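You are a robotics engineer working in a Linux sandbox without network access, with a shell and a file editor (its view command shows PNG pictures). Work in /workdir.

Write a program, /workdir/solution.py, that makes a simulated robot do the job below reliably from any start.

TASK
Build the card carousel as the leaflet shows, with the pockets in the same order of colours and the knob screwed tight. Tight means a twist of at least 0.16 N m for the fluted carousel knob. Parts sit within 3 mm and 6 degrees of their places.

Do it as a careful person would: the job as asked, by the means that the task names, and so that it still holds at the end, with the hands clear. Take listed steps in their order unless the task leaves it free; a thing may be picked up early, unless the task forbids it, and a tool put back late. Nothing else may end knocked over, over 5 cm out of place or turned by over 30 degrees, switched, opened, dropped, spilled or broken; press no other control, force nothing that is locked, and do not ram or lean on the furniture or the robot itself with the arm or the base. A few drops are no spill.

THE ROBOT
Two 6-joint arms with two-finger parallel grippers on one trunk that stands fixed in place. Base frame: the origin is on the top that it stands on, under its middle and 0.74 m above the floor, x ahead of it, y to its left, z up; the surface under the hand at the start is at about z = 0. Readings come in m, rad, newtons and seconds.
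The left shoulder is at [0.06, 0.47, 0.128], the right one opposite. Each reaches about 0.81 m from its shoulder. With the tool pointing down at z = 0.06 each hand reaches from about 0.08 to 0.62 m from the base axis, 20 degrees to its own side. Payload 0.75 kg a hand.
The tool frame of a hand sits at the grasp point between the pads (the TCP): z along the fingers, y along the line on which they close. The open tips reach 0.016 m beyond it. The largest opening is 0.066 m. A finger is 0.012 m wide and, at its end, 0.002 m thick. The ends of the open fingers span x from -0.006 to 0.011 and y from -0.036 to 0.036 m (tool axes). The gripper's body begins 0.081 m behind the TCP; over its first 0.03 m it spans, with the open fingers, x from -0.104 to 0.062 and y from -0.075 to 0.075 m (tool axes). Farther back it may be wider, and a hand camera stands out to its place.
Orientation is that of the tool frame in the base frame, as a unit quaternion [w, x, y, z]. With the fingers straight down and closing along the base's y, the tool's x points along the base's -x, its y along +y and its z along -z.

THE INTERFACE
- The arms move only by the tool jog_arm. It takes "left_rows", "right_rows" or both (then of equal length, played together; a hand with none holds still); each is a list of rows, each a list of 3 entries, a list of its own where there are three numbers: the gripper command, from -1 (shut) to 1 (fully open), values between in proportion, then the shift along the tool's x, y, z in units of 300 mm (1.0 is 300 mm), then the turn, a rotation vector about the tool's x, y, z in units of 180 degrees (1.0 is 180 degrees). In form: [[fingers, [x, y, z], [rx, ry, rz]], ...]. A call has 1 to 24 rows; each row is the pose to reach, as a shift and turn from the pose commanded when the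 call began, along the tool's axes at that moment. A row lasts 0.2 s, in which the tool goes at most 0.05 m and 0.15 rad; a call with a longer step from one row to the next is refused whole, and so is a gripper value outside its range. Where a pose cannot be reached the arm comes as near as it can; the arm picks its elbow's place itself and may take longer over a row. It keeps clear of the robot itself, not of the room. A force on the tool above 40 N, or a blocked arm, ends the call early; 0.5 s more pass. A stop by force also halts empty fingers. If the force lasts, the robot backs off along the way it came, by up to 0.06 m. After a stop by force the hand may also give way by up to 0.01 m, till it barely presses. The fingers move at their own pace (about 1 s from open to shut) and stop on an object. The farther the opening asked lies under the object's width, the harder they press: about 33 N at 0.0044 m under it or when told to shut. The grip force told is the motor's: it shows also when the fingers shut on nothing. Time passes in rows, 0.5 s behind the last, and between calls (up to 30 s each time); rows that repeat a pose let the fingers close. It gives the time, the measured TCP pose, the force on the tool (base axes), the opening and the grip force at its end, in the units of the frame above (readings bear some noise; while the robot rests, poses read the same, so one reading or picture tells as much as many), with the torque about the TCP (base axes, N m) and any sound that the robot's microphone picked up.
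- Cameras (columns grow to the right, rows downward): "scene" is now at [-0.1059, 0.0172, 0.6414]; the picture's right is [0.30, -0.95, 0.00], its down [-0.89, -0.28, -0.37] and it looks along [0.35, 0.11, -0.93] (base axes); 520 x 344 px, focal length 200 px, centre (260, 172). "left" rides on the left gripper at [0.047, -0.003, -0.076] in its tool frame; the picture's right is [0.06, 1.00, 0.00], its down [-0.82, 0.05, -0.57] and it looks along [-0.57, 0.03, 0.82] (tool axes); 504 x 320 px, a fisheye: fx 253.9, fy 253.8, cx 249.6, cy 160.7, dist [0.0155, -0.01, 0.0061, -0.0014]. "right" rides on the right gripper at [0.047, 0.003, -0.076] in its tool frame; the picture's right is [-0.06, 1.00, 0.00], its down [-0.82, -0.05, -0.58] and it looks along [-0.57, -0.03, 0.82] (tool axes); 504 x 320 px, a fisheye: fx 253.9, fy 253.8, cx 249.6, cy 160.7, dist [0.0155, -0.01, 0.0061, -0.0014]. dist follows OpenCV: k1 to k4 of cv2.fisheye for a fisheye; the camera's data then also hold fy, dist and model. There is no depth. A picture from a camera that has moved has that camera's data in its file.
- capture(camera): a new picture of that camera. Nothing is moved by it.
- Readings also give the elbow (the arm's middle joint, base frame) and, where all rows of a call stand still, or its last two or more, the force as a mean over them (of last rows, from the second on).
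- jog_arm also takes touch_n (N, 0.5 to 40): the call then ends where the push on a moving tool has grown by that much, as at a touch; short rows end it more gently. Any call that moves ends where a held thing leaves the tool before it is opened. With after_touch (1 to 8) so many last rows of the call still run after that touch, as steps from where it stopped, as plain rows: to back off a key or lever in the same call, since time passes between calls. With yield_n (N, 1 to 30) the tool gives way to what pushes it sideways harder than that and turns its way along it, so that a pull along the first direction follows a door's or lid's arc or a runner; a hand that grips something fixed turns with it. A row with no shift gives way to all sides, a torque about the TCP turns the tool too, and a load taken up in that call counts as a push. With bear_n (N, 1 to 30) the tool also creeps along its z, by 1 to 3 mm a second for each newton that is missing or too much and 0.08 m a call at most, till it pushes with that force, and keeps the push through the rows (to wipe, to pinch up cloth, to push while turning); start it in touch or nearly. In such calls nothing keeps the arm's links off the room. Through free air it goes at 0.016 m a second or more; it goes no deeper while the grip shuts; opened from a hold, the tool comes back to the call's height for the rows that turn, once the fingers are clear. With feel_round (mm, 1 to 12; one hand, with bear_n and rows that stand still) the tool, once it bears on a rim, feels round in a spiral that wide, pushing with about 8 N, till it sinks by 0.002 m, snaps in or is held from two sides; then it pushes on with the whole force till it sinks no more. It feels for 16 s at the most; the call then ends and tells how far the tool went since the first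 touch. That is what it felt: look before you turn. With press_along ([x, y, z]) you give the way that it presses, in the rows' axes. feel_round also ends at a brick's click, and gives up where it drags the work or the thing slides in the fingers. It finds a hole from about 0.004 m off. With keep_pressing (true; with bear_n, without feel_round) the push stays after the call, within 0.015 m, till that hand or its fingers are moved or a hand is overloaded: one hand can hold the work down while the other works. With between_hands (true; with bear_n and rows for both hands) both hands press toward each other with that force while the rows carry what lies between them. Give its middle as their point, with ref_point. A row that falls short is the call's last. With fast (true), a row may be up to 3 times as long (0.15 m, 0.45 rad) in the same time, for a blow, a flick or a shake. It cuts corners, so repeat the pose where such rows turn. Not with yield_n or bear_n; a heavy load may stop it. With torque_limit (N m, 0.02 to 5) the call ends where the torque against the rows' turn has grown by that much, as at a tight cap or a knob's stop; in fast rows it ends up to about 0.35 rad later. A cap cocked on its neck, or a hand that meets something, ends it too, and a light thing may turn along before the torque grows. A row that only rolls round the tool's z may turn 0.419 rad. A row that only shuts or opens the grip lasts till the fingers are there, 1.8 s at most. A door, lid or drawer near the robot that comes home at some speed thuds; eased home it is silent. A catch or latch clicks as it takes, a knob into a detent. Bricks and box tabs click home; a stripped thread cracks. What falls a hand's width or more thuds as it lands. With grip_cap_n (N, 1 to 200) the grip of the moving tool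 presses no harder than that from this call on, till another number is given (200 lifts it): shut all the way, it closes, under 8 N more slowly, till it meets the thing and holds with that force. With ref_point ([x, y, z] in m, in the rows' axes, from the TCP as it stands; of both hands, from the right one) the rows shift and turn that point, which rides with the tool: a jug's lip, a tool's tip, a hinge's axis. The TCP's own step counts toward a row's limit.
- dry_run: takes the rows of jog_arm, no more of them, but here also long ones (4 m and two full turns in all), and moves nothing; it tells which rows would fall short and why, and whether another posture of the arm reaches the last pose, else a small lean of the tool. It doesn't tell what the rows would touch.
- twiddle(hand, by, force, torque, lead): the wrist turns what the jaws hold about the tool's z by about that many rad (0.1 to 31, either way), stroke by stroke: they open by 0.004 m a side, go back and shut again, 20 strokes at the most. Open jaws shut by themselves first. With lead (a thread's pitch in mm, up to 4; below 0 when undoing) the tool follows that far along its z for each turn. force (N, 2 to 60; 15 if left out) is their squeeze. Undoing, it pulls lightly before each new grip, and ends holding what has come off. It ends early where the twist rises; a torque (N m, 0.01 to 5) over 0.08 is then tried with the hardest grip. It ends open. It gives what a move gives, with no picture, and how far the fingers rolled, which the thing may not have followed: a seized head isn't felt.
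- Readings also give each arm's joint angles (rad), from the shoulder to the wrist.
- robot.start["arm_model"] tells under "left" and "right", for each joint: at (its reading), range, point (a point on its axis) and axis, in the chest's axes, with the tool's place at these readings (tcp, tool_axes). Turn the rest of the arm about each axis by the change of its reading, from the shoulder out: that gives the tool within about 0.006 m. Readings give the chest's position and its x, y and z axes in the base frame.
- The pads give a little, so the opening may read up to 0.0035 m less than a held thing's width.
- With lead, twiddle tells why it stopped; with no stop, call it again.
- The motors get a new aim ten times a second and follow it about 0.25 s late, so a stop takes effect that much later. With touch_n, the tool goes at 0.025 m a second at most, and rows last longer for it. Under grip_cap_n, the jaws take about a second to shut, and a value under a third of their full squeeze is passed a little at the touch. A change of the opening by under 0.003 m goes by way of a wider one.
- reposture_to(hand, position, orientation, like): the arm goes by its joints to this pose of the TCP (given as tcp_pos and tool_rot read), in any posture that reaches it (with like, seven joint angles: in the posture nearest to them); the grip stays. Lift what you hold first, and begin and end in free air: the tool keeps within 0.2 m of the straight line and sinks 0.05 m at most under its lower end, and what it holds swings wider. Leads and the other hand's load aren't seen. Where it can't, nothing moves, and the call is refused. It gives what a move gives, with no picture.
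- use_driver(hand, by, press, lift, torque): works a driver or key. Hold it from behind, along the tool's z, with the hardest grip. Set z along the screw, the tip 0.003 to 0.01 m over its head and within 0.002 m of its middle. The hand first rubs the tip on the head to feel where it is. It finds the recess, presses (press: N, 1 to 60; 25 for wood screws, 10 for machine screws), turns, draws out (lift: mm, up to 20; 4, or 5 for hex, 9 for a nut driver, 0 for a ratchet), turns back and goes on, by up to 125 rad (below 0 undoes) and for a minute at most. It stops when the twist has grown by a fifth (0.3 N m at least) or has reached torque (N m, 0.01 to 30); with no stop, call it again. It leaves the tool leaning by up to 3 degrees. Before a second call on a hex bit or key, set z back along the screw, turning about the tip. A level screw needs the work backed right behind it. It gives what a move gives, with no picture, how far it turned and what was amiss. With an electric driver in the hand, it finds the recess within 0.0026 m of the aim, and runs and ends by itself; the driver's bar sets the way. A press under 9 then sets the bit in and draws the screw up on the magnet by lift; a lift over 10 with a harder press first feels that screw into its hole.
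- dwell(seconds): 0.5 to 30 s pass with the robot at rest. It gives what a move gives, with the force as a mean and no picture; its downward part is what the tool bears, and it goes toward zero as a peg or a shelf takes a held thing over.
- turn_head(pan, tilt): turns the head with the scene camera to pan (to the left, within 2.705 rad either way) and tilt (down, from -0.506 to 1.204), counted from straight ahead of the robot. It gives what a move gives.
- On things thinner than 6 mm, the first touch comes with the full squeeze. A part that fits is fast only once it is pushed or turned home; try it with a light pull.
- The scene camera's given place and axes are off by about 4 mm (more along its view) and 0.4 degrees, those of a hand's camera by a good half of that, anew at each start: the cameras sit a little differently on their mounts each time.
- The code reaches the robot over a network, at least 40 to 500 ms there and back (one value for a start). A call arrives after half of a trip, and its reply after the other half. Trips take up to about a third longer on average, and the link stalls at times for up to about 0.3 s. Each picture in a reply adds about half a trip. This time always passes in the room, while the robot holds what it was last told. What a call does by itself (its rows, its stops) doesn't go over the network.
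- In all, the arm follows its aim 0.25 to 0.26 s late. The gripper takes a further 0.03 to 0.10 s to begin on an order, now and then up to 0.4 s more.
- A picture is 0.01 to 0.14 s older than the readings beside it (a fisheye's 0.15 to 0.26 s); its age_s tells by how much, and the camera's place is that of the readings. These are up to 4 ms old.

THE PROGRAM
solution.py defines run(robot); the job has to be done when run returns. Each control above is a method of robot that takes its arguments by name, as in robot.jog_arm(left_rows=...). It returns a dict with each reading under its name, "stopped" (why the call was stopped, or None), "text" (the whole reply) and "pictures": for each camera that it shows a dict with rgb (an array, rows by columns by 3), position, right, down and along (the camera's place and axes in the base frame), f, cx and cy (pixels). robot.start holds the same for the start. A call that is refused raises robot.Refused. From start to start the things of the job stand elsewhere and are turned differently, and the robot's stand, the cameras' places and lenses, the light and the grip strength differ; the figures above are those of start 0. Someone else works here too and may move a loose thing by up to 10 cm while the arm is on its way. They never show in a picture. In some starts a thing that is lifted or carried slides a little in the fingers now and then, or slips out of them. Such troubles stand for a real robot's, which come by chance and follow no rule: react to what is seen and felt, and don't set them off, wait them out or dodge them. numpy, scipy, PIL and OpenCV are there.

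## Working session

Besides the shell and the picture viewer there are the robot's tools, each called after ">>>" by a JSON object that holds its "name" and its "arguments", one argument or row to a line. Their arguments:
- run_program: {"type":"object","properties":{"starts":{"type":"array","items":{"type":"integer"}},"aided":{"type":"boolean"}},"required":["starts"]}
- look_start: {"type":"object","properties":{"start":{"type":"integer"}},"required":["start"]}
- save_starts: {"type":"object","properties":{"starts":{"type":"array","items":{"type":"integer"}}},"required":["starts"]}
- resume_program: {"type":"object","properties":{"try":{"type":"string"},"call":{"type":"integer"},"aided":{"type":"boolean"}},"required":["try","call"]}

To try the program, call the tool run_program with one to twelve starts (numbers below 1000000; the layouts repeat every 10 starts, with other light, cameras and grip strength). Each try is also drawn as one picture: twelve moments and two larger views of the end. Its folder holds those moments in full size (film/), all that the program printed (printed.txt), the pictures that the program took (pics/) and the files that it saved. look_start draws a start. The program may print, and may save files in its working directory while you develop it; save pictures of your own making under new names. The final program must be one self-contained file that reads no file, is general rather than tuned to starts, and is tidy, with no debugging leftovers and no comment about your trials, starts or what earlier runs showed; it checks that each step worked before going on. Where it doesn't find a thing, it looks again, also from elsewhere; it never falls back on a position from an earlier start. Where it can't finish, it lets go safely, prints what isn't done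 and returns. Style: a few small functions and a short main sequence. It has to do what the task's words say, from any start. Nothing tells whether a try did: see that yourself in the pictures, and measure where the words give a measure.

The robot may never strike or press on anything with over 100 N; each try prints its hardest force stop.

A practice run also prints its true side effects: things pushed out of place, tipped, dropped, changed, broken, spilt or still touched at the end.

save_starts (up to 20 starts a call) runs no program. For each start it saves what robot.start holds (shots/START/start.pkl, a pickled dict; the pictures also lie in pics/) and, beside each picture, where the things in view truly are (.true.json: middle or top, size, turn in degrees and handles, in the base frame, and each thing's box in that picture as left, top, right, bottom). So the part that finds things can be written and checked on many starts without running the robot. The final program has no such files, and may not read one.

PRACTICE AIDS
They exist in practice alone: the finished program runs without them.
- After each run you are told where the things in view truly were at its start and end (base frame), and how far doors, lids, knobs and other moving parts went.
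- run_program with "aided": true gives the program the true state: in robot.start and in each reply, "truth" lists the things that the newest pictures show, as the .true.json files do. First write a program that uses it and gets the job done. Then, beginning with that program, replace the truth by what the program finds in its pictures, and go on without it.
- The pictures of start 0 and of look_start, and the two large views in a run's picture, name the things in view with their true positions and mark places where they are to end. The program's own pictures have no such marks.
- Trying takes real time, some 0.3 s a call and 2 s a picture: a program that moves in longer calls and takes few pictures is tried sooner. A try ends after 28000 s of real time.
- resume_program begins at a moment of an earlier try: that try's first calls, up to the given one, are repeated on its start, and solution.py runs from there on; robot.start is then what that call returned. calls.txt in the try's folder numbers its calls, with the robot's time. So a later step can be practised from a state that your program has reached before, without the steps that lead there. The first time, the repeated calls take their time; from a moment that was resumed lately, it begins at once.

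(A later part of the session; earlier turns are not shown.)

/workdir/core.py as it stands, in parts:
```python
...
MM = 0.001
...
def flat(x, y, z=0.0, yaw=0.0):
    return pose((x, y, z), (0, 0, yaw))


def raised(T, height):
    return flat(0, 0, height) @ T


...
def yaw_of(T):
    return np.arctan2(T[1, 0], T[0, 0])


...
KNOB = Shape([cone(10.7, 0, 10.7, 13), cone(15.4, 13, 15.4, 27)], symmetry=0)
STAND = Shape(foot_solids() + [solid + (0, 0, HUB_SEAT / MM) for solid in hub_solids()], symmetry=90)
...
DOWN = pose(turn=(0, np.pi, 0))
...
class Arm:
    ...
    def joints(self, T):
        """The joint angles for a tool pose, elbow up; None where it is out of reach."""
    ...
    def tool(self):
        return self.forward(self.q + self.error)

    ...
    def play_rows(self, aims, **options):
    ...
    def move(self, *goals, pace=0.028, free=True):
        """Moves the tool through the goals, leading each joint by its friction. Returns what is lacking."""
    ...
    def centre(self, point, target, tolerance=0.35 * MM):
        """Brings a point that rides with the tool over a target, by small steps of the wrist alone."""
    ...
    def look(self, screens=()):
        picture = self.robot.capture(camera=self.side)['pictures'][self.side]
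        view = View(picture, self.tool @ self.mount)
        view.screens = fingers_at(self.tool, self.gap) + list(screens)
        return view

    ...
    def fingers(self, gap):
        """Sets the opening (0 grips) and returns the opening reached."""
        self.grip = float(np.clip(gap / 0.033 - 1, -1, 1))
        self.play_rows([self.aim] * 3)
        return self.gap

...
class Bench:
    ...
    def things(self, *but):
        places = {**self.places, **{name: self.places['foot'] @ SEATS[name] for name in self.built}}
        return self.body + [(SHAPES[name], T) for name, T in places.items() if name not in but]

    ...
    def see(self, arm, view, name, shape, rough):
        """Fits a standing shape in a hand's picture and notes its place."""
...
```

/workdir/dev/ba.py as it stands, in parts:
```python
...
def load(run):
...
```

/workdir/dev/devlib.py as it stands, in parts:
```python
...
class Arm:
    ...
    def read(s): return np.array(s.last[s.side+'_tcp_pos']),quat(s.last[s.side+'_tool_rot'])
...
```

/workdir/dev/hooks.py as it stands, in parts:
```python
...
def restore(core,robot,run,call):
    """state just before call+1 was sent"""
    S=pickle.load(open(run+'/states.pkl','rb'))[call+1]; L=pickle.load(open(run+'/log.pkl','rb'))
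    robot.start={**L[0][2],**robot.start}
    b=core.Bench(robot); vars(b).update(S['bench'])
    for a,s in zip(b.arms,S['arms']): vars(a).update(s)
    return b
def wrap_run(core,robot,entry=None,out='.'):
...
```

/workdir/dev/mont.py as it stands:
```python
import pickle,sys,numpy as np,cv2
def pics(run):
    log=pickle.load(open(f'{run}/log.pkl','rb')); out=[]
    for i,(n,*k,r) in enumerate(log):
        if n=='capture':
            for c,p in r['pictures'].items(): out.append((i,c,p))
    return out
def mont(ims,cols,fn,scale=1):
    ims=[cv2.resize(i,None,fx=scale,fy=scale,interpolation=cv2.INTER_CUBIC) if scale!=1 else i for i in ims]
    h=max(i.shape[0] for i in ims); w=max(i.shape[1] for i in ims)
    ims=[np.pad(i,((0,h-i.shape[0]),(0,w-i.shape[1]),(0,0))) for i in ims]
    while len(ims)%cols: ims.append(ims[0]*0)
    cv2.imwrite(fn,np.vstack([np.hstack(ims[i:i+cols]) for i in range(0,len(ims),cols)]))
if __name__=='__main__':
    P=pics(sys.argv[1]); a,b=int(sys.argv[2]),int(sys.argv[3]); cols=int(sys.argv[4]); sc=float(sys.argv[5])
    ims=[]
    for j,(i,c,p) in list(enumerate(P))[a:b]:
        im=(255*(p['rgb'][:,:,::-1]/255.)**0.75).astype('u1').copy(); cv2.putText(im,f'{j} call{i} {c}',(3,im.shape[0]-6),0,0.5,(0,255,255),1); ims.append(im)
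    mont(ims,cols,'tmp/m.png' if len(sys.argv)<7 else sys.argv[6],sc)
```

>>> {"name": "resume_program", "arguments": {
  "try": "012_start10",
  "call": 336,
  "aided": true
}}

```text
start 10: the program ran to its end; ended at 1030 s after 133 calls; force stops 0; side effects: carousel knob is still touched; picture: runs/014_start10/film.png
truly, at the start (base frame, m): carousel foot middle [0.239, -0.035, 0.057], turned -19.0 degrees; white thrust ring middle [0.168, -0.173, 0.004], turned 40.0 degrees; grey carousel hub middle [0.053, 0.266, 0.035], turned 79.0 degrees; red card pocket middle [0.066, -0.099, 0.025], turned 84.0 degrees; yellow card pocket middle [0.196, 0.356, 0.025], turned -125.0 degrees; blue card pocket middle [0.204, 0.102, 0.025], turned 163.0 degrees; green card pocket middle [0.17, -0.274, 0.025], turned 120.0 degrees; fluted carousel knob middle [0.048, -0.229, 0.014], turned 28.0 degrees; leaflet middle [0.46, 0.045, 0.133], turned -87.0 degrees
truly, at the end (base frame, m): carousel foot middle [0.199, -0.009, 0.057], turned -170.0 degrees; white thrust ring middle [0.199, -0.009, 0.026], turned -121.0 degrees; grey carousel hub middle [0.199, -0.009, 0.066], turned -94.0 degrees; red card pocket middle [0.139, -0.006, 0.064], turned -94.0 degrees; yellow card pocket middle [0.194, -0.069, 0.064], turned -5.0 degrees; blue card pocket middle [0.258, -0.014, 0.064], turned 85.0 degrees; green card pocket middle [0.203, 0.05, 0.064], turned 176.0 degrees; fluted carousel knob middle [0.199, -0.009, 0.117], turned 31.0 degrees; leaflet middle [0.46, 0.045, 0.133], turned -87.0 degrees
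)] []
stroke 5 2.798 2.800 -0.01 0.59 121.8 [(0.062, -161.0), (0.124, -26.0)] []
stroke 6 2.794 2.800 0.07 0.18 120.4 [(0.062, -161.0), (0.124, -168.0)] []
stroke 7 2.799 2.800 0.01 -0.22 119.0 [(0.059, -161.0), (0.121, 112.0)] []
stroke 8 2.795 2.800 0.05 0.27 119.0 [(0.057, -160.0), (0.118, 152.0)] []
open -2.803 -2.800 -0.02 -2.22 120.0 [(0.057, -160.0), (0.118, 154.0)] []
shut -1.999 -2.000 0.01 0.14 120.6 [(0.058, -160.0), (0.119, 154.0)] []
step -1.946 -1.940 0.01 0.23 120.5 [(0.058, -161.0), (0.119, 150.0)] []
step -1.888 -1.880 0.02 0.9 120.5 [(0.058, -161.0), (0.119, 147.0)] []
step -1.825 -1.820 0.04 1.15 120.5 [(0.058, -161.0), (0.119, 144.0)] []
step -1.766 -1.760 0.04 1.85 120.3 [(0.058, -162.0), (0.119, 140.0)] []
step -1.703 -1.700 -0.02 1.16 120.3 [(0.058, -162.0), (0.119, 137.0)] []
step -1.651 -1.640 0.06 0.09 120.2 [(0.058, -163.0), (0.119, 134.0)] []
step -1.584 -1.580 0.07 0.14 120.1 [(0.058, -164.0), (0.118, 130.0)] []
step -1.526 -1.520 0.02 0.01 119.9 [(0.058, -164.0), (0.118, 127.0)] []
step -1.470 -1.460 0.06 -0.06 119.9 [(0.058, -164.0), (0.118, 124.0)] []
step -1.412 -1.400 0.09 0.15 119.8 [(0.058, -164.0), (0.118, 120.0)] []
step -1.353 -1.340 0.08 -0.09 119.7 [(0.058, -165.0), (0.118, 117.0)] []
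step -1.291 -1.280 0.07 -0.21 119.6 [(0.057, -165.0), (0.118, 114.0)] []
step -1.226 -1.220 0.06 0.31 119.3 [(0.057, -166.0), (0.118, 110.0)] []
step -1.169 -1.160 0.02 -0.11 119.2 [(0.057, -168.0), (0.118, 107.0)] []
step -1.110 -1.100 0.06 0.31 119.0 [(0.057, -168.0), (0.118, 103.0)] []
step -1.046 -1.040 0.08 2.19 118.9 [(0.057, -168.0), (0.117, 100.0)] []
pressed -0.950 -0.940 0.04 17.39 118.5 [(0.057, -168.0), (0.117, 95.0)] []
pressed -0.846 -0.840 0.08 20.72 118.3 [(0.057, -168.0), (0.117, 89.0)] []
pressed -0.745 -0.740 0.03 11.85 118.4 [(0.057, -169.0), (0.117, 83.0)] []
pressed -0.649 -0.640 0.06 9.92 118.3 [(0.057, -169.0), (0.117, 78.0)] []
pressed -0.543 -0.540 0.04 12.1 118.2 [(0.057, -169.0), (0.117, 72.0)] []
pressed -0.448 -0.440 0.09 11.03 118.0 [(0.057, -170.0), (0.117, 66.0)] []
pressed -0.343 -0.340 0.08 12.44 117.9 [(0.057, -170.0), (0.117, 60.0)] []
pressed -0.244 -0.240 0.05 12.5 118.0 [(0.057, -170.0), (0.117, 55.0)] []
pressed -0.140 -0.140 0.03 12.63 117.9 [(0.057, -170.0), (0.117, 49.0)] []
pressed -0.048 -0.040 0.04 11.78 117.7 [(0.057, -170.0), (0.117, 43.0)] []
pressed 0.058 0.060 0.01 14.72 117.6 [(0.057, -170.0), (0.117, 37.0)] []
pressed 0.156 0.160 0.07 12.87 117.4 [(0.057, -170.0), (0.117, 32.0)] []
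```

```bash
cd /workdir && head -10 runs/014_start10/printed.txt | cut -c1-200; python - <<'E'
import pickle,numpy as np
L=pickle.load(open('/workdir/runs/014_start10/log.pkl','rb'))
for i,(n,k,r) in enumerate(L[:30]):
    if n=='jog_arm': print(i,r['t'],len(k['right_rows']),np.round(k['right_rows'][-1][1],4),'L' if 'torque_limit' in k else ' ',r['right_joint angles'][-1],r['right_tcp_pos'],r['right_wrist_force'],r['right_finger_gap'])
E
```

```text
stroke 0 2.796 2.800 0.1 0.61 128.1 [(0.057, -20.0), (0.123, -118.0)] []
stroke 1 2.791 2.800 0.08 0.18 127.2 [(0.057, -21.0), (0.122, -77.0)] []
stroke 2 2.790 2.800 0.1 0.03 126.2 [(0.057, -23.0), (0.121, -38.0)] []
stroke 3 2.792 2.800 -0.02 0.22 124.1 [(0.063, -98.0), (0.126, -149.0)] []
stroke 4 2.799 2.800 0.02 -0.3 122.9 [(0.063, -122.0), (0.125, 109.0)] []
stroke 5 2.798 2.800 -0.01 0.59 121.8 [(0.062, -161.0), (0.124, -26.0)] []
stroke 6 2.794 2.800 0.07 0.18 120.4 [(0.062, -161.0), (0.124, -168.0)] []
stroke 7 2.799 2.800 0.01 -0.22 119.0 [(0.059, -161.0), (0.121, 112.0)] []
stroke 8 2.795 2.800 0.05 0.27 119.0 [(0.057, -160.0), (0.118, 152.0)] []
open -2.803 -2.800 -0.02 -2.22 120.0 [(0.057, -160.0), (0.118, 154.0)] []
1 674.6 24 [0.   0.   0.01] L 2.793 [0.2003, -0.0108, 0.1246] [0.6, 5.4, 0.9] 0.0289
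2 675.7 1 [0. 0. 0.] L 2.793 [0.2002, -0.0108, 0.1245] [1.5, 4.8, 1.2] 0.0289
4 678.0 3 [0. 0. 0.]   2.798 [0.1999, -0.0108, 0.1244] [-0.4, 1.2, 0.9] 0.0419
5 683.8 24 [ 0.    -0.    -0.002]   -0.471 [0.2, -0.0111, 0.1243] [0.0, -2.1, -3.3] 0.0419
6 688.5 19 [ 0.     -0.     -0.0014]   -2.798 [0.1996, -0.0114, 0.1246] [0.3, 1.2, -0.2] 0.0419
7 690.4 3 [0. 0. 0.]   -2.798 [0.1991, -0.011, 0.1244] [-0.6, 0.4, 0.4] 0.0289
8 699.4 24 [0.     0.     0.0034] L 0.049 [0.2005, -0.0107, 0.1248] [0.3, 2.5, 1.1] 0.0289
9 705.2 24 [0.     0.     0.0033] L 2.791 [0.2008, -0.0114, 0.1237] [-1.9, -3.3, -0.6] 0.0289
10 706.3 1 [-0.  0.  0.] L 2.791 [0.2007, -0.0113, 0.1236] [-2.2, -1.6, -0.5] 0.0289
12 709.1 3 [-0.  0.  0.]   2.798 [0.2001, -0.0111, 0.1234] [0.3, 3.6, 1.7] 0.0419
13 714.8 24 [ 0.     0.    -0.002]   -0.478 [0.1999, -0.011, 0.1237] [-0.9, -2.6, -2.6] 0.0419
14 719.5 19 [-0.      0.     -0.0014]   -2.8 [0.1997, -0.0117, 0.124] [0.3, 2.0, 0.0] 0.0419
15 721.3 3 [0. 0. 0.]   -2.8 [0.1989, -0.0113, 0.1239] [-0.1, 2.5, 0.3] 0.0296
16 731.4 24 [0.     0.     0.0034] L 0.047 [0.2012, -0.011, 0.1239] [-1.1, -3.5, 0.3] 0.0291
17 737.2 24 [0.     0.     0.0033] L 2.791 [0.2019, -0.0114, 0.1228] [1.8, 4.2, 0.0] 0.029
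18 738.3 1 [-0.  0.  0.] L 2.791 [0.2017, -0.0114, 0.1226] [-0.4, 0.9, 1.0] 0.029
20 740.6 3 [-0.  0.  0.]   2.794 [0.1992, -0.0109, 0.1225] [0.6, 1.1, 1.1] 0.042
21 746.4 24 [-0.     0.    -0.002]   -0.475 [0.1939, -0.0086, 0.1235] [-3.1, 3.9, 0.8] 0.0425
22 751.1 19 [ 0.      0.     -0.0014]   -2.791 [0.2059, -0.014, 0.1279] [1.2, -9.1, -0.2] 0.0425
23 752.8 3 [-0.  0.  0.]   -2.794 [0.209, -0.0148, 0.1288] [4.4, -0.2, 7.6] 0.0286
24 762.9 24 [-0.     -0.      0.0034] L 0.052 [0.2023, -0.0122, 0.1232] [-0.9, -3.3, 0.5] 0.027
25 768.6 24 [0.     0.     0.0033] L 2.791 [0.2005, -0.0125, 0.1207] [0.4, 1.2, 0.1] 0.0269
26 769.7 1 [ 0. -0.  0.] L 2.791 [0.2005, -0.0125, 0.1205] [-0.1, -1.7, 0.0] 0.0269
28 772.0 3 [ 0. -0.  0.]   2.801 [0.2027, -0.013, 0.1203] [0.4, -7.3, -3.5] 0.0423
29 777.7 24 [ 0.    -0.    -0.002]   -0.473 [0.1946, -0.0092, 0.1217] [-3.4, -0.6, -2.4] 0.0424
```

```bash
cd /workdir && python dev/show.py runs/014_start10 0:9 3 1.5 90,0,410,260 x; python - <<'E'
import pickle,numpy as np
L=pickle.load(open('/workdir/runs/014_start10/log.pkl','rb'))
for i,(n,k,r) in enumerate(L[:60]):
    if n=='capture':
        tr=r['truth']; tr=tr if isinstance(tr,list) else tr['things']
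        print(i,[(t['centre'],t['tilt']) for t in tr if any(w in t['name'] for w in('knob','foot'))])
    elif 19<i<48: print(i,r['right_joint angles'],r['right_tcp_pos'],r['right_finger_gap'],r['right_gripper_force'],r['right_torque'],[l[:90] for l in r['text'].split('\n') if not l.startswith(('left_','right_','right j','chest','head','t:'))])
E
```

```text
39 pictures
3 [([0.199, -0.011, 0.057], 0), ([0.199, -0.011, 0.123], 0)]
11 [([0.199, -0.01, 0.057], 1), ([0.199, -0.011, 0.122], 1)]
19 [([0.2, -0.01, 0.057], 0), ([0.2, -0.01, 0.121], 0)]
20 [1.281, 0.428, 0.0, 1.325, -0.012, 1.36, 2.794] [0.1992, -0.0109, 0.1225] 0.042 0.0 [-0.01, 0.03, 0.03] []
21 [1.292, 0.428, 0.0, 1.321, -0.007, 1.361, -0.475] [0.1939, -0.0086, 0.1235] 0.0425 1.3 [0.05, -0.1, -0.03] []
22 [1.272, 0.419, 0.0, 1.321, -0.03, 1.368, -2.791] [0.2059, -0.014, 0.1279] 0.0425 2.2 [0.02, 0.03, -0.1] []
23 [1.269, 0.417, 0.0, 1.321, -0.037, 1.368, -2.794] [0.209, -0.0148, 0.1288] 0.0286 33.3 [-0.48, -0.15, -0.12] []
24 [1.279, 0.426, 0.0, 1.325, -0.026, 1.36, 0.052] [0.2023, -0.0122, 0.1232] 0.027 32.8 [0.01, -0.28, 0.03] []
25 [1.279, 0.428, 0.0, 1.33, -0.019, 1.358, 2.791] [0.2005, -0.0125, 0.1207] 0.0269 33.2 [-0.32, 0.03, 0.03] []
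26 [1.279, 0.429, 0.0, 1.33, -0.017, 1.356, 2.791] [0.2005, -0.0125, 0.1205] 0.0269 33.4 [-0.26, 0.21, -0.02] []
27 [([0.205, 0.0, 0.063], 6), ([0.199, 0.001, 0.126], 6)]
28 [1.278, 0.429, 0.0, 1.33, -0.023, 1.356, 2.801] [0.2027, -0.013, 0.1203] 0.0423 0.8 [0.11, 0.09, -0.05] []
29 [1.292, 0.428, 0.0, 1.326, -0.01, 1.356, -0.473] [0.1946, -0.0092, 0.1217] 0.0424 1.8 [0.31, -0.14, -0.02] []
30 [1.276, 0.428, 0.0, 1.326, -0.023, 1.361, -2.794] [0.2034, -0.0135, 0.1215] 0.0423 1.5 [0.09, 0.12, -0.06] []
31 [1.274, 0.428, 0.0, 1.326, -0.028, 1.36, -2.798] [0.2054, -0.0133, 0.1218] 0.027 33.0 [-0.24, -0.1, -0.02] []
32 [1.285, 0.429, 0.0, 1.326, -0.021, 1.356, 0.047] [0.1996, -0.0106, 0.121] 0.0269 33.3 [0.05, -0.24, 0.04] []
33 [1.279, 0.431, 0.0, 1.33, -0.017, 1.354, 2.796] [0.2009, -0.012, 0.1193] 0.0269 32.9 [0.26, 0.0, 0.04] []
34 [1.279, 0.431, 0.0, 1.33, -0.017, 1.354, 2.798] [0.2009, -0.012, 0.1193] 0.0269 33.0 [0.26, 0.02, 0.02] []
35 [([0.206, -0.013, 0.063], 6), ([0.2, -0.013, 0.125], 6)]
36 [1.279, 0.431, 0.0, 1.33, -0.017, 1.354, 2.798] [0.2008, -0.0119, 0.1192] 0.042 0.8 [0.14, 0.12, -0.01] []
37 [1.292, 0.431, 0.0, 1.328, -0.009, 1.351, -0.468] [0.1942, -0.0088, 0.1195] 0.0424 1.4 [0.03, 0.07, -0.05] []
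38 [1.276, 0.431, 0.0, 1.33, -0.023, 1.358, -2.793] [0.203, -0.0131, 0.1197] 0.0423 1.6 [0.12, -0.01, -0.03] []
39 [1.274, 0.431, 0.0, 1.33, -0.03, 1.356, -2.8] [0.2058, -0.0139, 0.1198] 0.027 33.1 [-0.27, 0.0, 0.0] []
40 [1.285, 0.431, 0.0, 1.33, -0.019, 1.354, 0.054] [0.199, -0.011, 0.1198] 0.0269 32.9 [0.01, -0.07, 0.08] []
41 [1.281, 0.433, 0.0, 1.332, -0.017, 1.351, 2.798] [0.2003, -0.0116, 0.1183] 0.0268 33.6 [-0.32, 0.25, -0.01] []
42 [1.281, 0.433, 0.0, 1.332, -0.017, 1.351, 2.798] [0.2004, -0.0116, 0.1182] 0.0268 32.9 [-0.39, 0.41, -0.01] []
43 [([0.205, -0.012, 0.062], 5), ([0.2, -0.014, 0.124], 5)]
44 [1.281, 0.433, 0.0, 1.332, -0.019, 1.349, 2.798] [0.2003, -0.0116, 0.118] 0.042 0.9 [0.2, 0.16, 0.01] []
45 [1.292, 0.433, 0.0, 1.33, -0.007, 1.349, -0.469] [0.194, -0.0086, 0.1188] 0.0424 1.6 [0.32, 0.07, -0.07] []
46 [1.278, 0.431, 0.0, 1.33, -0.024, 1.356, -2.796] [0.2026, -0.0129, 0.119] 0.0423 1.3 [-0.32, 0.23, -0.05] []
47 [1.271, 0.431, 0.0, 1.33, -0.028, 1.356, -2.801] [0.2065, -0.0142, 0.1192] 0.0268 33.0 [-0.19, 0.0, -0.02] []
51 [([0.206, -0.014, 0.062], 5), ([0.201, -0.014, 0.124], 5)]
59 [([0.202, -0.01, 0.059], 2), ([0.2, -0.011, 0.121], 2)]
```

View /workdir/tmp/m.png

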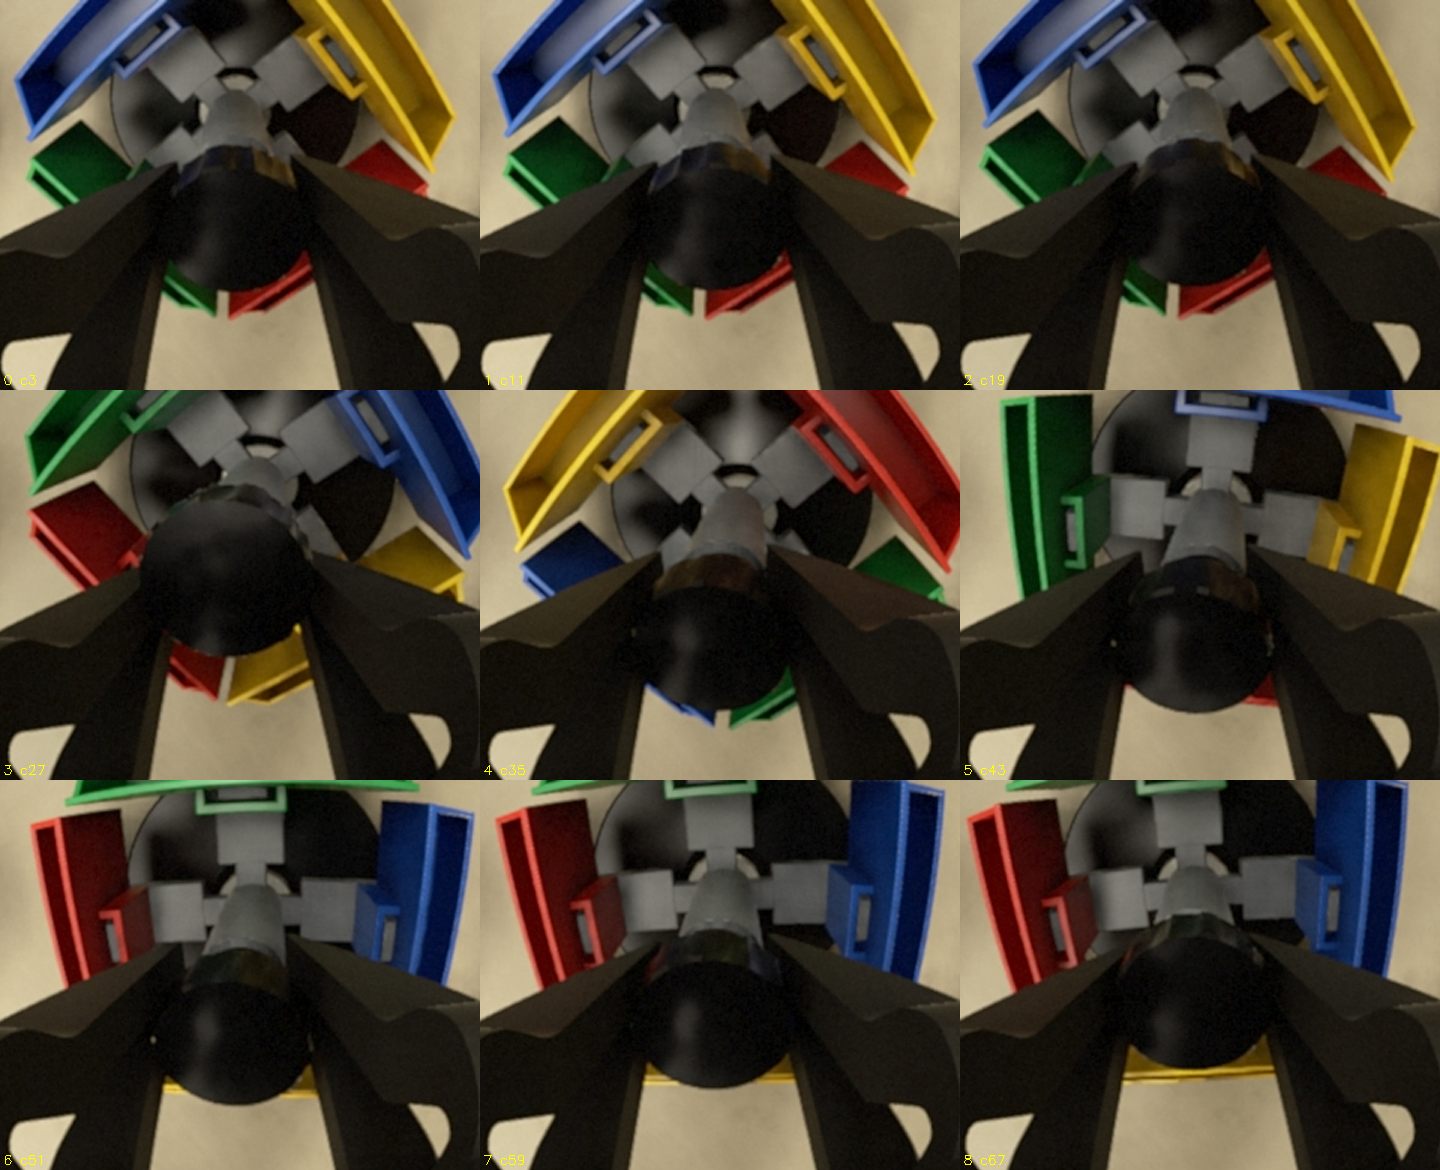

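```bash
cd /workdir
cat > solution.py <<'E'
import sys; sys.path[:0]=['/workdir/dev','/workdir']
import core,hooks
from core import *
def exp(robot):
    b=hooks.restore(core,robot,'/workdir/runs/012_start10',336); arm=b.arms[1]
    def roll(a,step,hold=2,drop=0,**k):
        n=int(abs(a)/step)+1
        arm.play_rows([arm.aim@flat(0,0,drop*min(n,i+1)/n,a*min(n,i+1)/n) for i in range(n+hold)],**k)
    roll(2.7,0.4); arm.fingers(0.05); roll(-2.7,0.4); arm.fingers(0); roll(2.7,0.4); arm.fingers(0.05); roll(-2.7,0.4)
    for n in ('knob',): b.places.pop(n)
    yaw=yaw_of(arm.tool)
    for tips in (12,9,6,3):
      for x in (0,3.6):
        for _ in range(2):
            view=arm.look(b.things('foot','hub','ring')+[(KNOB,b.places['foot']@flat(0,0,0.108))])
            seen=b.see(arm,view,'foot',STAND,False)
            goal=flat(*seen[:2,3],seen[2,3]+0.1085+(tips+16.4)*MM,yaw+np.pi)@DOWN@flat(-x*MM,0)
            arm.move(goal); arm.centre(np.zeros(3),goal[:3,3])
        out=[]
        for cap in (8,16,200):
            arm.grip=-1; arm.play_rows([arm.aim]*3,grip_cap_n=cap); g=arm.gap; f=arm.reply['right_gripper_force']
            roll(0.26,0.3); g2=arm.gap; arm.fingers(0.044); out.append((g,g2,f,arm.reply['right_gripper_force'])); roll(-0.26,0.3)
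        print(tips,x,(arm.tool-goal)[:3,3]*1000,out)
def run(robot): hooks.wrap_run(core,robot,exp)
E
```

```text
(no output)
```

>>> {"name": "resume_program", "arguments": {
  "try": "012_start10",
  "call": 336,
  "aided": true
}}

```text
start 10: the program ran to its end; ended at 683 s after 8 calls; force stops 0; side effects: none; picture: runs/015_start10/film.png
truly, at the start (base frame, m): carousel foot middle [0.239, -0.035, 0.057], turned -19.0 degrees; white thrust ring middle [0.168, -0.173, 0.004], turned 40.0 degrees; grey carousel hub middle [0.053, 0.266, 0.035], turned 79.0 degrees; red card pocket middle [0.066, -0.099, 0.025], turned 84.0 degrees; yellow card pocket middle [0.196, 0.356, 0.025], turned -125.0 degrees; blue card pocket middle [0.204, 0.102, 0.025], turned 163.0 degrees; green card pocket middle [0.17, -0.274, 0.025], turned 120.0 degrees; fluted carousel knob middle [0.048, -0.229, 0.014], turned 28.0 degrees; leaflet middle [0.46, 0.045, 0.133], turned -87.0 degrees
truly, at the end (base frame, m): carousel foot middle [0.189, -0.019, 0.057], turned -12.0 degrees; white thrust ring middle [0.189, -0.018, 0.026], turned 47.0 degrees; grey carousel hub middle [0.189, -0.019, 0.066], turned 49.0 degrees; red card pocket middle [0.233, -0.058, 0.064], turned 50.0 degrees; yellow card pocket middle [0.228, 0.025, 0.064], turned 139.0 degrees; blue card pocket middle [0.144, 0.02, 0.064], turned -132.0 degrees; green card pocket middle [0.149, -0.064, 0.064], turned -40.0 degrees; fluted carousel knob middle [0.189, -0.019, 0.122], turned 142.0 degrees; leaflet middle [0.46, 0.045, 0.133], turned -87.0 degrees
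Traceback (most recent call last):
  File "/workdir/dev/hooks.py", line 31, in wrap_run
    try: (entry or core.run)(robot)
         ~~~~~~~~~~~~~~~~~~~^^^^^^^
  File "solution.py", line 16, in exp
    seen=b.see(arm,view,'foot',STAND,False)
  File "/workdir/core.py", line 670, in see
    raise Trouble(f'the {name} is not where it was')
core.Trouble: the foot is not where it was
```

```bash
cd /workdir && cat > dev/calls.py <<'E'
"""calls.py RUN a b side"""
import pickle,numpy as np,sys
L=pickle.load(open(sys.argv[1]+'/log.pkl','rb')); a,b=int(sys.argv[2]),int(sys.argv[3]); want=sys.argv[4:] or ['knob','foot']
for i,(n,k,r) in list(enumerate(L))[a:b]:
    if n=='capture':
        tr=r.get('truth',[]); tr=tr if isinstance(tr,list) else tr['things']
        print(i,'cap',k['camera'],[(t['name'].split()[0][:3]+t['name'][-4:],t['centre'],t['yaw'],t['tilt']) for t in tr if any(w in t['name'] for w in want)])
    elif n!='start':
        s='left' if 'left_rows' in k or k.get('hand')=='left' else 'right'
        print(i,n[:3],s[0],len(k.get(s+'_rows',[])),r['t'],'roll',r[s+'_joint angles'][-1],r[s+'_tcp_pos'],'gap',r[s+'_finger_gap'],r[s+'_gripper_force'],'F',r[s+'_wrist_force'],'T',r[s+'_torque'][2],[l[:90] for l in r['text'].split('\n') if not l.startswith(('left_','right_','right j','left j','chest','head','t:'))] or '')
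E
python dev/calls.py runs/015_start10 0 10; python dev/show.py runs/015_start10 0:1 1 2 0,0,504,320 x
```

```text
1 jog r 9 668.4 roll 2.751 [0.2008, -0.0122, 0.1248] gap 0.0289 33.0 F [-1.5, -4.0, -5.2] T 0.07 
2 jog r 3 670.1 roll 2.759 [0.2007, -0.012, 0.1248] gap 0.0499 0.1 F [2.1, 4.9, 1.4] T 0.03 
3 jog r 9 672.9 roll 0.058 [0.1999, -0.0115, 0.1251] gap 0.0499 0.1 F [0.2, 1.1, -0.8] T -0.03 
4 jog r 3 674.8 roll 0.058 [0.1983, -0.0109, 0.1253] gap 0.0298 32.8 F [-1.7, -3.9, 0.2] T 0.0 
5 jog r 9 677.5 roll 2.754 [0.2001, -0.0117, 0.1254] gap 0.0298 33.4 F [1.2, 6.5, 0.6] T 0.1 
6 jog r 3 679.7 roll 2.754 [0.2002, -0.0119, 0.1247] gap 0.0498 0.0 F [0.9, 4.9, -2.1] T 0.07 
7 jog r 9 682.4 roll 0.061 [0.1991, -0.0123, 0.1246] gap 0.0498 0.1 F [-2.4, -4.8, -2.4] T -0.04 
8 cap right [('carfoot', [0.189, -0.019, 0.057], -12.0, 0), ('fluknob', [0.189, -0.019, 0.122], 142.0, 0)]
1 pictures
```

View /workdir/tmp/m.png

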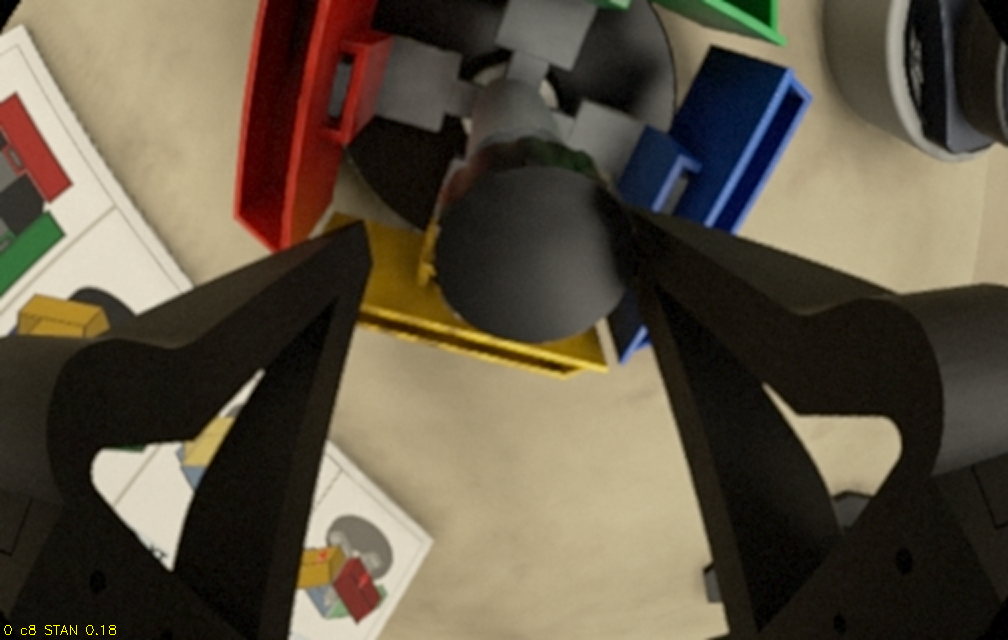

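```bash
cd /workdir && cat > solution.py <<'E'
import sys; sys.path[:0]=['/workdir/dev','/workdir']
import core,hooks
from core import *
def exp(robot):
    b=hooks.restore(core,robot,'/workdir/runs/012_start10',336); arm=b.arms[1]
    def roll(a,step=0.4,hold=1,drop=0,**k):
        n=int(abs(a)/step)+1
        arm.play_rows([arm.aim@flat(0,0,drop*min(n,i+1)/n,a*min(n,i+1)/n) for i in range(n+hold)],**k)
    def foot():
        return [np.array(t['centre']) for n,k,r in robot.log[-1:] for t in r['truth'] if 'foot' in t['name']][0]
    roll(2.7); arm.fingers(0.05); roll(-2.7)
    b.places.pop('knob')
    yaw=yaw_of(arm.tool)
    def look():
        view=arm.look(b.things('foot','hub','ring')); f=foot()
        return b.see(arm,view,'foot',STAND,True),f
    seen,f=look()
    for tips,x,cap in ((10,0,200),(10,0,12),(7,0,200),(7,0,12),(4,0,12),(4,3.6,200),(10,3.6,200),(2,0,200)):
        out=[]
        for i in range(4):
            goal=flat(*seen[:2,3],seen[2,3]+0.1085+(tips+16.4)*MM,yaw+np.pi)@DOWN@flat(-x*MM,0)
            if i==0 or moved>2: arm.move(raised(goal,0.03)); seen,f=look(); goal=flat(*seen[:2,3],seen[2,3]+0.1085+(tips+16.4)*MM,yaw+np.pi)@DOWN@flat(-x*MM,0); arm.move(goal); arm.move(goal)
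            arm.centre(np.zeros(3),goal[:3,3]); dz=(arm.tool-goal)[2,3]*1000
            arm.grip=-1; arm.play_rows([arm.aim]*3,grip_cap_n=cap); g=arm.gap
            a=1.0 if x else 2.7
            roll(a); roll(-a+0.2); g2=arm.gap; arm.fingers(0.05); roll(-0.2)
            seen,f2=look(); moved=norm(f2-f)*1000; f=f2
            out.append(f'dz{dz:.0f} {g*1000:.1f}/{g2*1000:.1f} m{moved:.0f}')
        print(tips,x,cap,out)
def run(robot): hooks.wrap_run(core,robot,exp)
E
```

```text
(no output)
```

>>> {"name": "resume_program", "arguments": {
  "try": "012_start10",
  "call": 336,
  "aided": true
}}

```text
start 10: the program ran to its end; ended at 715 s after 28 calls; force stops 0; side effects: none; picture: runs/016_start10/film.png
truly, at the start (base frame, m): carousel foot middle [0.239, -0.035, 0.057], turned -19.0 degrees; white thrust ring middle [0.168, -0.173, 0.004], turned 40.0 degrees; grey carousel hub middle [0.053, 0.266, 0.035], turned 79.0 degrees; red card pocket middle [0.066, -0.099, 0.025], turned 84.0 degrees; yellow card pocket middle [0.196, 0.356, 0.025], turned -125.0 degrees; blue card pocket middle [0.204, 0.102, 0.025], turned 163.0 degrees; green card pocket middle [0.17, -0.274, 0.025], turned 120.0 degrees; fluted carousel knob middle [0.048, -0.229, 0.014], turned 28.0 degrees; leaflet middle [0.46, 0.045, 0.133], turned -87.0 degrees
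truly, at the end (base frame, m): carousel foot middle [0.199, -0.011, 0.057], turned -26.0 degrees; white thrust ring middle [0.199, -0.01, 0.026], turned 33.0 degrees; grey carousel hub middle [0.199, -0.011, 0.066], turned 35.0 degrees; red card pocket middle [0.234, -0.059, 0.064], turned 37.0 degrees; yellow card pocket middle [0.247, 0.023, 0.064], turned 126.0 degrees; blue card pocket middle [0.165, 0.037, 0.064], turned -146.0 degrees; green card pocket middle [0.151, -0.046, 0.064], turned -54.0 degrees; fluted carousel knob middle [0.199, -0.011, 0.122], turned -139.0 degrees; leaflet middle [0.46, 0.045, 0.133], turned -87.0 degrees
Traceback (most recent call last):
  File "/workdir/dev/hooks.py", line 31, in wrap_run
    try: (entry or core.run)(robot)
         ~~~~~~~~~~~~~~~~~~~^^^^^^^
  File "solution.py", line 27, in exp
    seen,f2=look(); moved=norm(f2-f)*1000; f=f2
            ~~~~^^
  File "solution.py", line 16, in look
    return b.see(arm,view,'foot',STAND,True),f
           ~~~~~^^^^^^^^^^^^^^^^^^^^^^^^^^^^
  File "/workdir/core.py", line 670, in see
    raise Trouble(f'the {name} is not where it was')
core.Trouble: the foot is not where it was
```

```bash
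cd /workdir && python - <<'E'
s=open('solution.py').read()
s=s.replace("""        return b.see(arm,view,'foot',STAND,True),f
""","""        if not off: off.append(b.see(arm,view,'foot',STAND,True)[:3,3]-f*(1,1,0))
        return flat(*(f*(1,1,0)+off[0])),f
""").replace("    def look():","    off=[]\n    def look():")
open('solution.py','w').write(s)
E
python dev/show.py runs/016_start10 0:4 2 1.3
```

```text
4 pictures
```

>>> {"name": "resume_program", "arguments": {
  "try": "012_start10",
  "call": 336,
  "aided": true
}}

```text
start 10: the program ran to its end; ended at 674 s after 4 calls; force stops 0; side effects: none; picture: runs/017_start10/film.png
truly, at the start (base frame, m): carousel foot middle [0.239, -0.035, 0.057], turned -19.0 degrees; white thrust ring middle [0.168, -0.173, 0.004], turned 40.0 degrees; grey carousel hub middle [0.053, 0.266, 0.035], turned 79.0 degrees; red card pocket middle [0.066, -0.099, 0.025], turned 84.0 degrees; yellow card pocket middle [0.196, 0.356, 0.025], turned -125.0 degrees; blue card pocket middle [0.204, 0.102, 0.025], turned 163.0 degrees; green card pocket middle [0.17, -0.274, 0.025], turned 120.0 degrees; fluted carousel knob middle [0.048, -0.229, 0.014], turned 28.0 degrees; leaflet middle [0.46, 0.045, 0.133], turned -87.0 degrees
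truly, at the end (base frame, m): carousel foot middle [0.198, -0.01, 0.057], turned -19.0 degrees; white thrust ring middle [0.198, -0.01, 0.026], turned 41.0 degrees; grey carousel hub middle [0.197, -0.011, 0.066], turned 42.0 degrees; red card pocket middle [0.238, -0.055, 0.064], turned 44.0 degrees; yellow card pocket middle [0.241, 0.029, 0.064], turned 133.0 degrees; blue card pocket middle [0.158, 0.033, 0.064], turned -138.0 degrees; green card pocket middle [0.154, -0.052, 0.064], turned -46.0 degrees; fluted carousel knob middle [0.198, -0.01, 0.122], turned -115.0 degrees; leaflet middle [0.46, 0.045, 0.133], turned -87.0 degrees
Traceback (most recent call last):
  File "/workdir/dev/hooks.py", line 31, in wrap_run
    try: (entry or core.run)(robot)
         ~~~~~~~~~~~~~~~~~~~^^^^^^^
  File "solution.py", line 19, in exp
    seen,f=look()
           ~~~~^^
  File "solution.py", line 17, in look
    if not off: off.append(b.see(arm,view,'foot',STAND,True)[:3,3]-f*(1,1,0))
                           ~~~~~^^^^^^^^^^^^^^^^^^^^^^^^^^^^
  File "/workdir/core.py", line 670, in see
    raise Trouble(f'the {name} is not where it was')
core.Trouble: the foot is not where it was
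```

View /workdir/tmp/m.png

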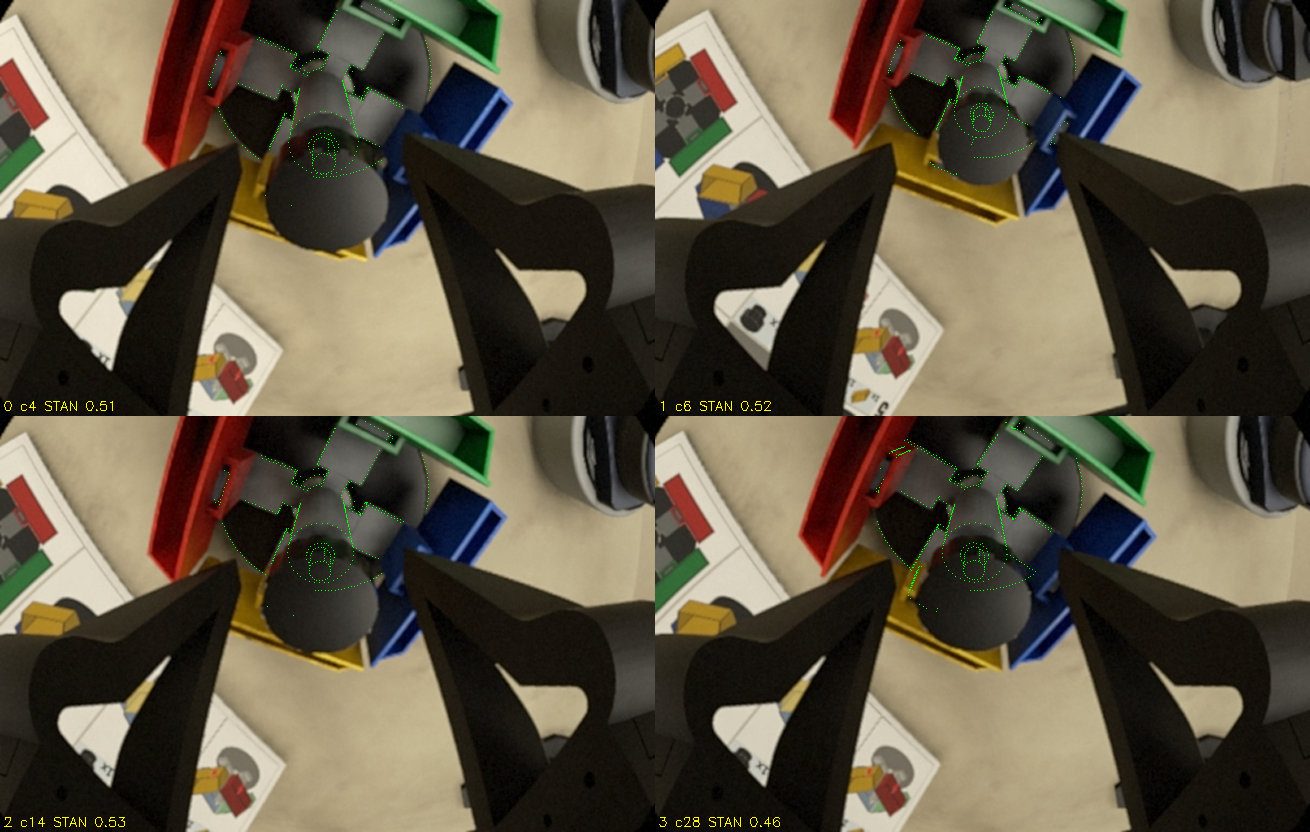

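```bash
cd /workdir && sed -i "s/view=arm.look(b.things('foot','hub','ring')); f=foot()/view=arm.look(b.things('foot','hub','ring')+[(KNOB,b.places['foot']@flat(0,0,0.108))]); f=foot()/" solution.py
```

```text
(no output)
```

>>> {"name": "resume_program", "arguments": {
  "try": "012_start10",
  "call": 336,
  "aided": true
}}

```text
start 10: the program ran to its end; ended at 1277 s after 382 calls; force stops 0; side effects: none; picture: runs/018_start10/film.png
truly, at the start (base frame, m): carousel foot middle [0.239, -0.035, 0.057], turned -19.0 degrees; white thrust ring middle [0.168, -0.173, 0.004], turned 40.0 degrees; grey carousel hub middle [0.053, 0.266, 0.035], turned 79.0 degrees; red card pocket middle [0.066, -0.099, 0.025], turned 84.0 degrees; yellow card pocket middle [0.196, 0.356, 0.025], turned -125.0 degrees; blue card pocket middle [0.204, 0.102, 0.025], turned 163.0 degrees; green card pocket middle [0.17, -0.274, 0.025], turned 120.0 degrees; fluted carousel knob middle [0.048, -0.229, 0.014], turned 28.0 degrees; leaflet middle [0.46, 0.045, 0.133], turned -87.0 degrees
truly, at the end (base frame, m): carousel foot middle [0.196, -0.018, 0.057], turned 1.0 degrees; white thrust ring middle [0.196, -0.017, 0.026], turned 60.0 degrees; grey carousel hub middle [0.196, -0.018, 0.066], turned 66.0 degrees; red card pocket middle [0.251, -0.042, 0.064], turned 67.0 degrees; yellow card pocket middle [0.221, 0.036, 0.064], turned 156.0 degrees; blue card pocket middle [0.142, 0.006, 0.064], turned -115.0 degrees; green card pocket middle [0.172, -0.073, 0.064], turned -23.0 degrees; fluted carousel knob middle [0.196, -0.018, 0.121], turned -132.0 degrees; leaflet middle [0.46, 0.045, 0.133], turned -87.0 degrees
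10 0 200 ['dz1 30.6/30.6 m1', 'dz1 30.4/30.4 m0', 'dz2 30.6/30.6 m3', 'dz2 30.6/30.6 m0']
10 0 12 ['dz0 30.9/30.9 m2', 'dz-0 30.9/30.9 m2', 'dz1 30.9/30.9 m0', 'dz1 30.9/30.9 m1']
7 0 200 ['dz1 30.4/30.4 m0', 'dz2 30.6/30.6 m1', 'dz1 30.3/30.3 m1', 'dz1 30.4/30.4 m0']
7 0 12 ['dz1 30.9/30.9 m1', 'dz2 30.9/30.9 m1', 'dz2 30.9/30.9 m0', 'dz1 30.9/30.8 m1']
4 0 12 ['dz1 30.9/30.9 m0', 'dz2 30.9/30.9 m0', 'dz2 30.9/30.9 m1', 'dz2 30.8/30.9 m1']
4 3.6 200 ['dz-0 30.4/30.4 m1', 'dz1 30.3/30.3 m1', 'dz2 30.6/30.6 m2', 'dz-1 29.0/29.0 m1']
10 3.6 200 ['dz0 30.4/30.4 m2', 'dz1 30.6/30.6 m1', 'dz1 30.4/30.4 m1', 'dz2 30.6/30.6 m0']
2 0 200 ['dz2 30.6/30.6 m1', 'dz2 30.6/30.6 m1', 'dz2 30.2/29.3 m1', 'dz2 30.6/30.6 m0']
```

```bash
cd /workdir
python - <<'E'
import pickle
L=pickle.load(open('/workdir/runs/012_start10/log.pkl','rb'))
g={'left':1,'right':1}
for i,(n,k,r) in enumerate(L):
    if n=='jog_arm':
        s='left' if 'left_rows' in k else 'right'; c=k[s+'_rows'][0][0]
        if c==-1 and g[s]!=-1: print(i,s,r[s+'_finger_gap'],r[s+'_gripper_force'],r[s+'_tcp_pos'][2],end=' | ')
        g[s]=c
E
cat > solution.py <<'E'
import sys; sys.path[:0]=['/workdir/dev','/workdir']
import core,hooks
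from core import *
def exp(robot):
    b=hooks.restore(core,robot,'/workdir/runs/012_start10',336); arm=b.arms[1]
    def truth(tag):
        r=robot.capture(camera='right'); tr=r['truth']
        print(tag,'%.2f lag %.3f'%(arm.q[5],arm.joints(arm.aim)[5]-arm.q[5]),arm.reply['right_torque'][2],arm.reply.get('right_mean force',[0,0,0])[2],round(arm.tool[2,3]*1000,1),arm.gap,[(t['centre'][2],t['yaw']) for t in tr if any(w in t['name'] for w in('knob','foot'))],[l[:40] for l in arm.reply['text'].split('\n') if not l.startswith(('left_','right','chest','head','t:'))] or '')
    def roll(to,step,hold=2,drop=0,**k):
        a=to-arm.joints(arm.aim)[5]; n=int(abs(a)/step)+1
        try: arm.play_rows([arm.aim@flat(0,0,drop*min(n,i+1)/n,a*min(n,i+1)/n) for i in range(n+hold)],**k)
        except Trouble as e: return True
    roll(2.8,0.4); arm.fingers(0.044); roll(-2.8,0.4)
    z=0.1085
    for s in range(9):
        seen=b.see(arm,arm.look(b.things('foot','hub','ring','knob')+[(KNOB,b.places['foot']@flat(0,0,z))]),'foot',STAND,False)
        goal=flat(*seen[:2,3],seen[2,3]+z+(10+16.4)*MM,yaw_of(arm.tool)+np.pi)@DOWN
        arm.move(goal); arm.centre(np.zeros(3),goal[:3,3])
        arm.grip=-1; arm.play_rows([arm.aim]*3,grip_cap_n=15)
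        aim=arm.aim
        stop=roll(2.8,0.12,drop=0.003,torque_limit=0.08); z-=0.0011
        truth(f'stroke {s}')
        if stop:
            arm.aim=aim@flat(0,0,0,arm.q[5]-arm.joints(aim)[5]); break
        arm.fingers(0.044); roll(-2.8,0.4)
    arm.fingers(0.044); roll(-2.5,0.4); arm.fingers(0); truth('shut')
    for i in range(12):
        roll(arm.joints(arm.aim)[5]+0.08,0.02); truth('step')
    arm.play_rows([arm.aim]*3,grip_cap_n=200)
    roll(arm.joints(arm.aim)[5],0.02,drop=0.02)
    for i in range(12):
        roll(arm.joints(arm.aim)[5]+0.12,0.02); truth('pressed')
def run(robot): hooks.wrap_run(core,robot,exp)
E
```

```text
19 right 0.0094 33.2 0.0747 | 38 right 0.0306 33.0 0.0185 | 87 left 0.0231 33.1 0.0673 | 131 right 0.0331 32.9 0.0282 | 168 left 0.033 33.1 0.0311 | 225 left 0.033 33.6 0.0305 | 279 right 0.0331 33.4 0.0269 | 313 right 0.029 33.0 0.0163 | 
```

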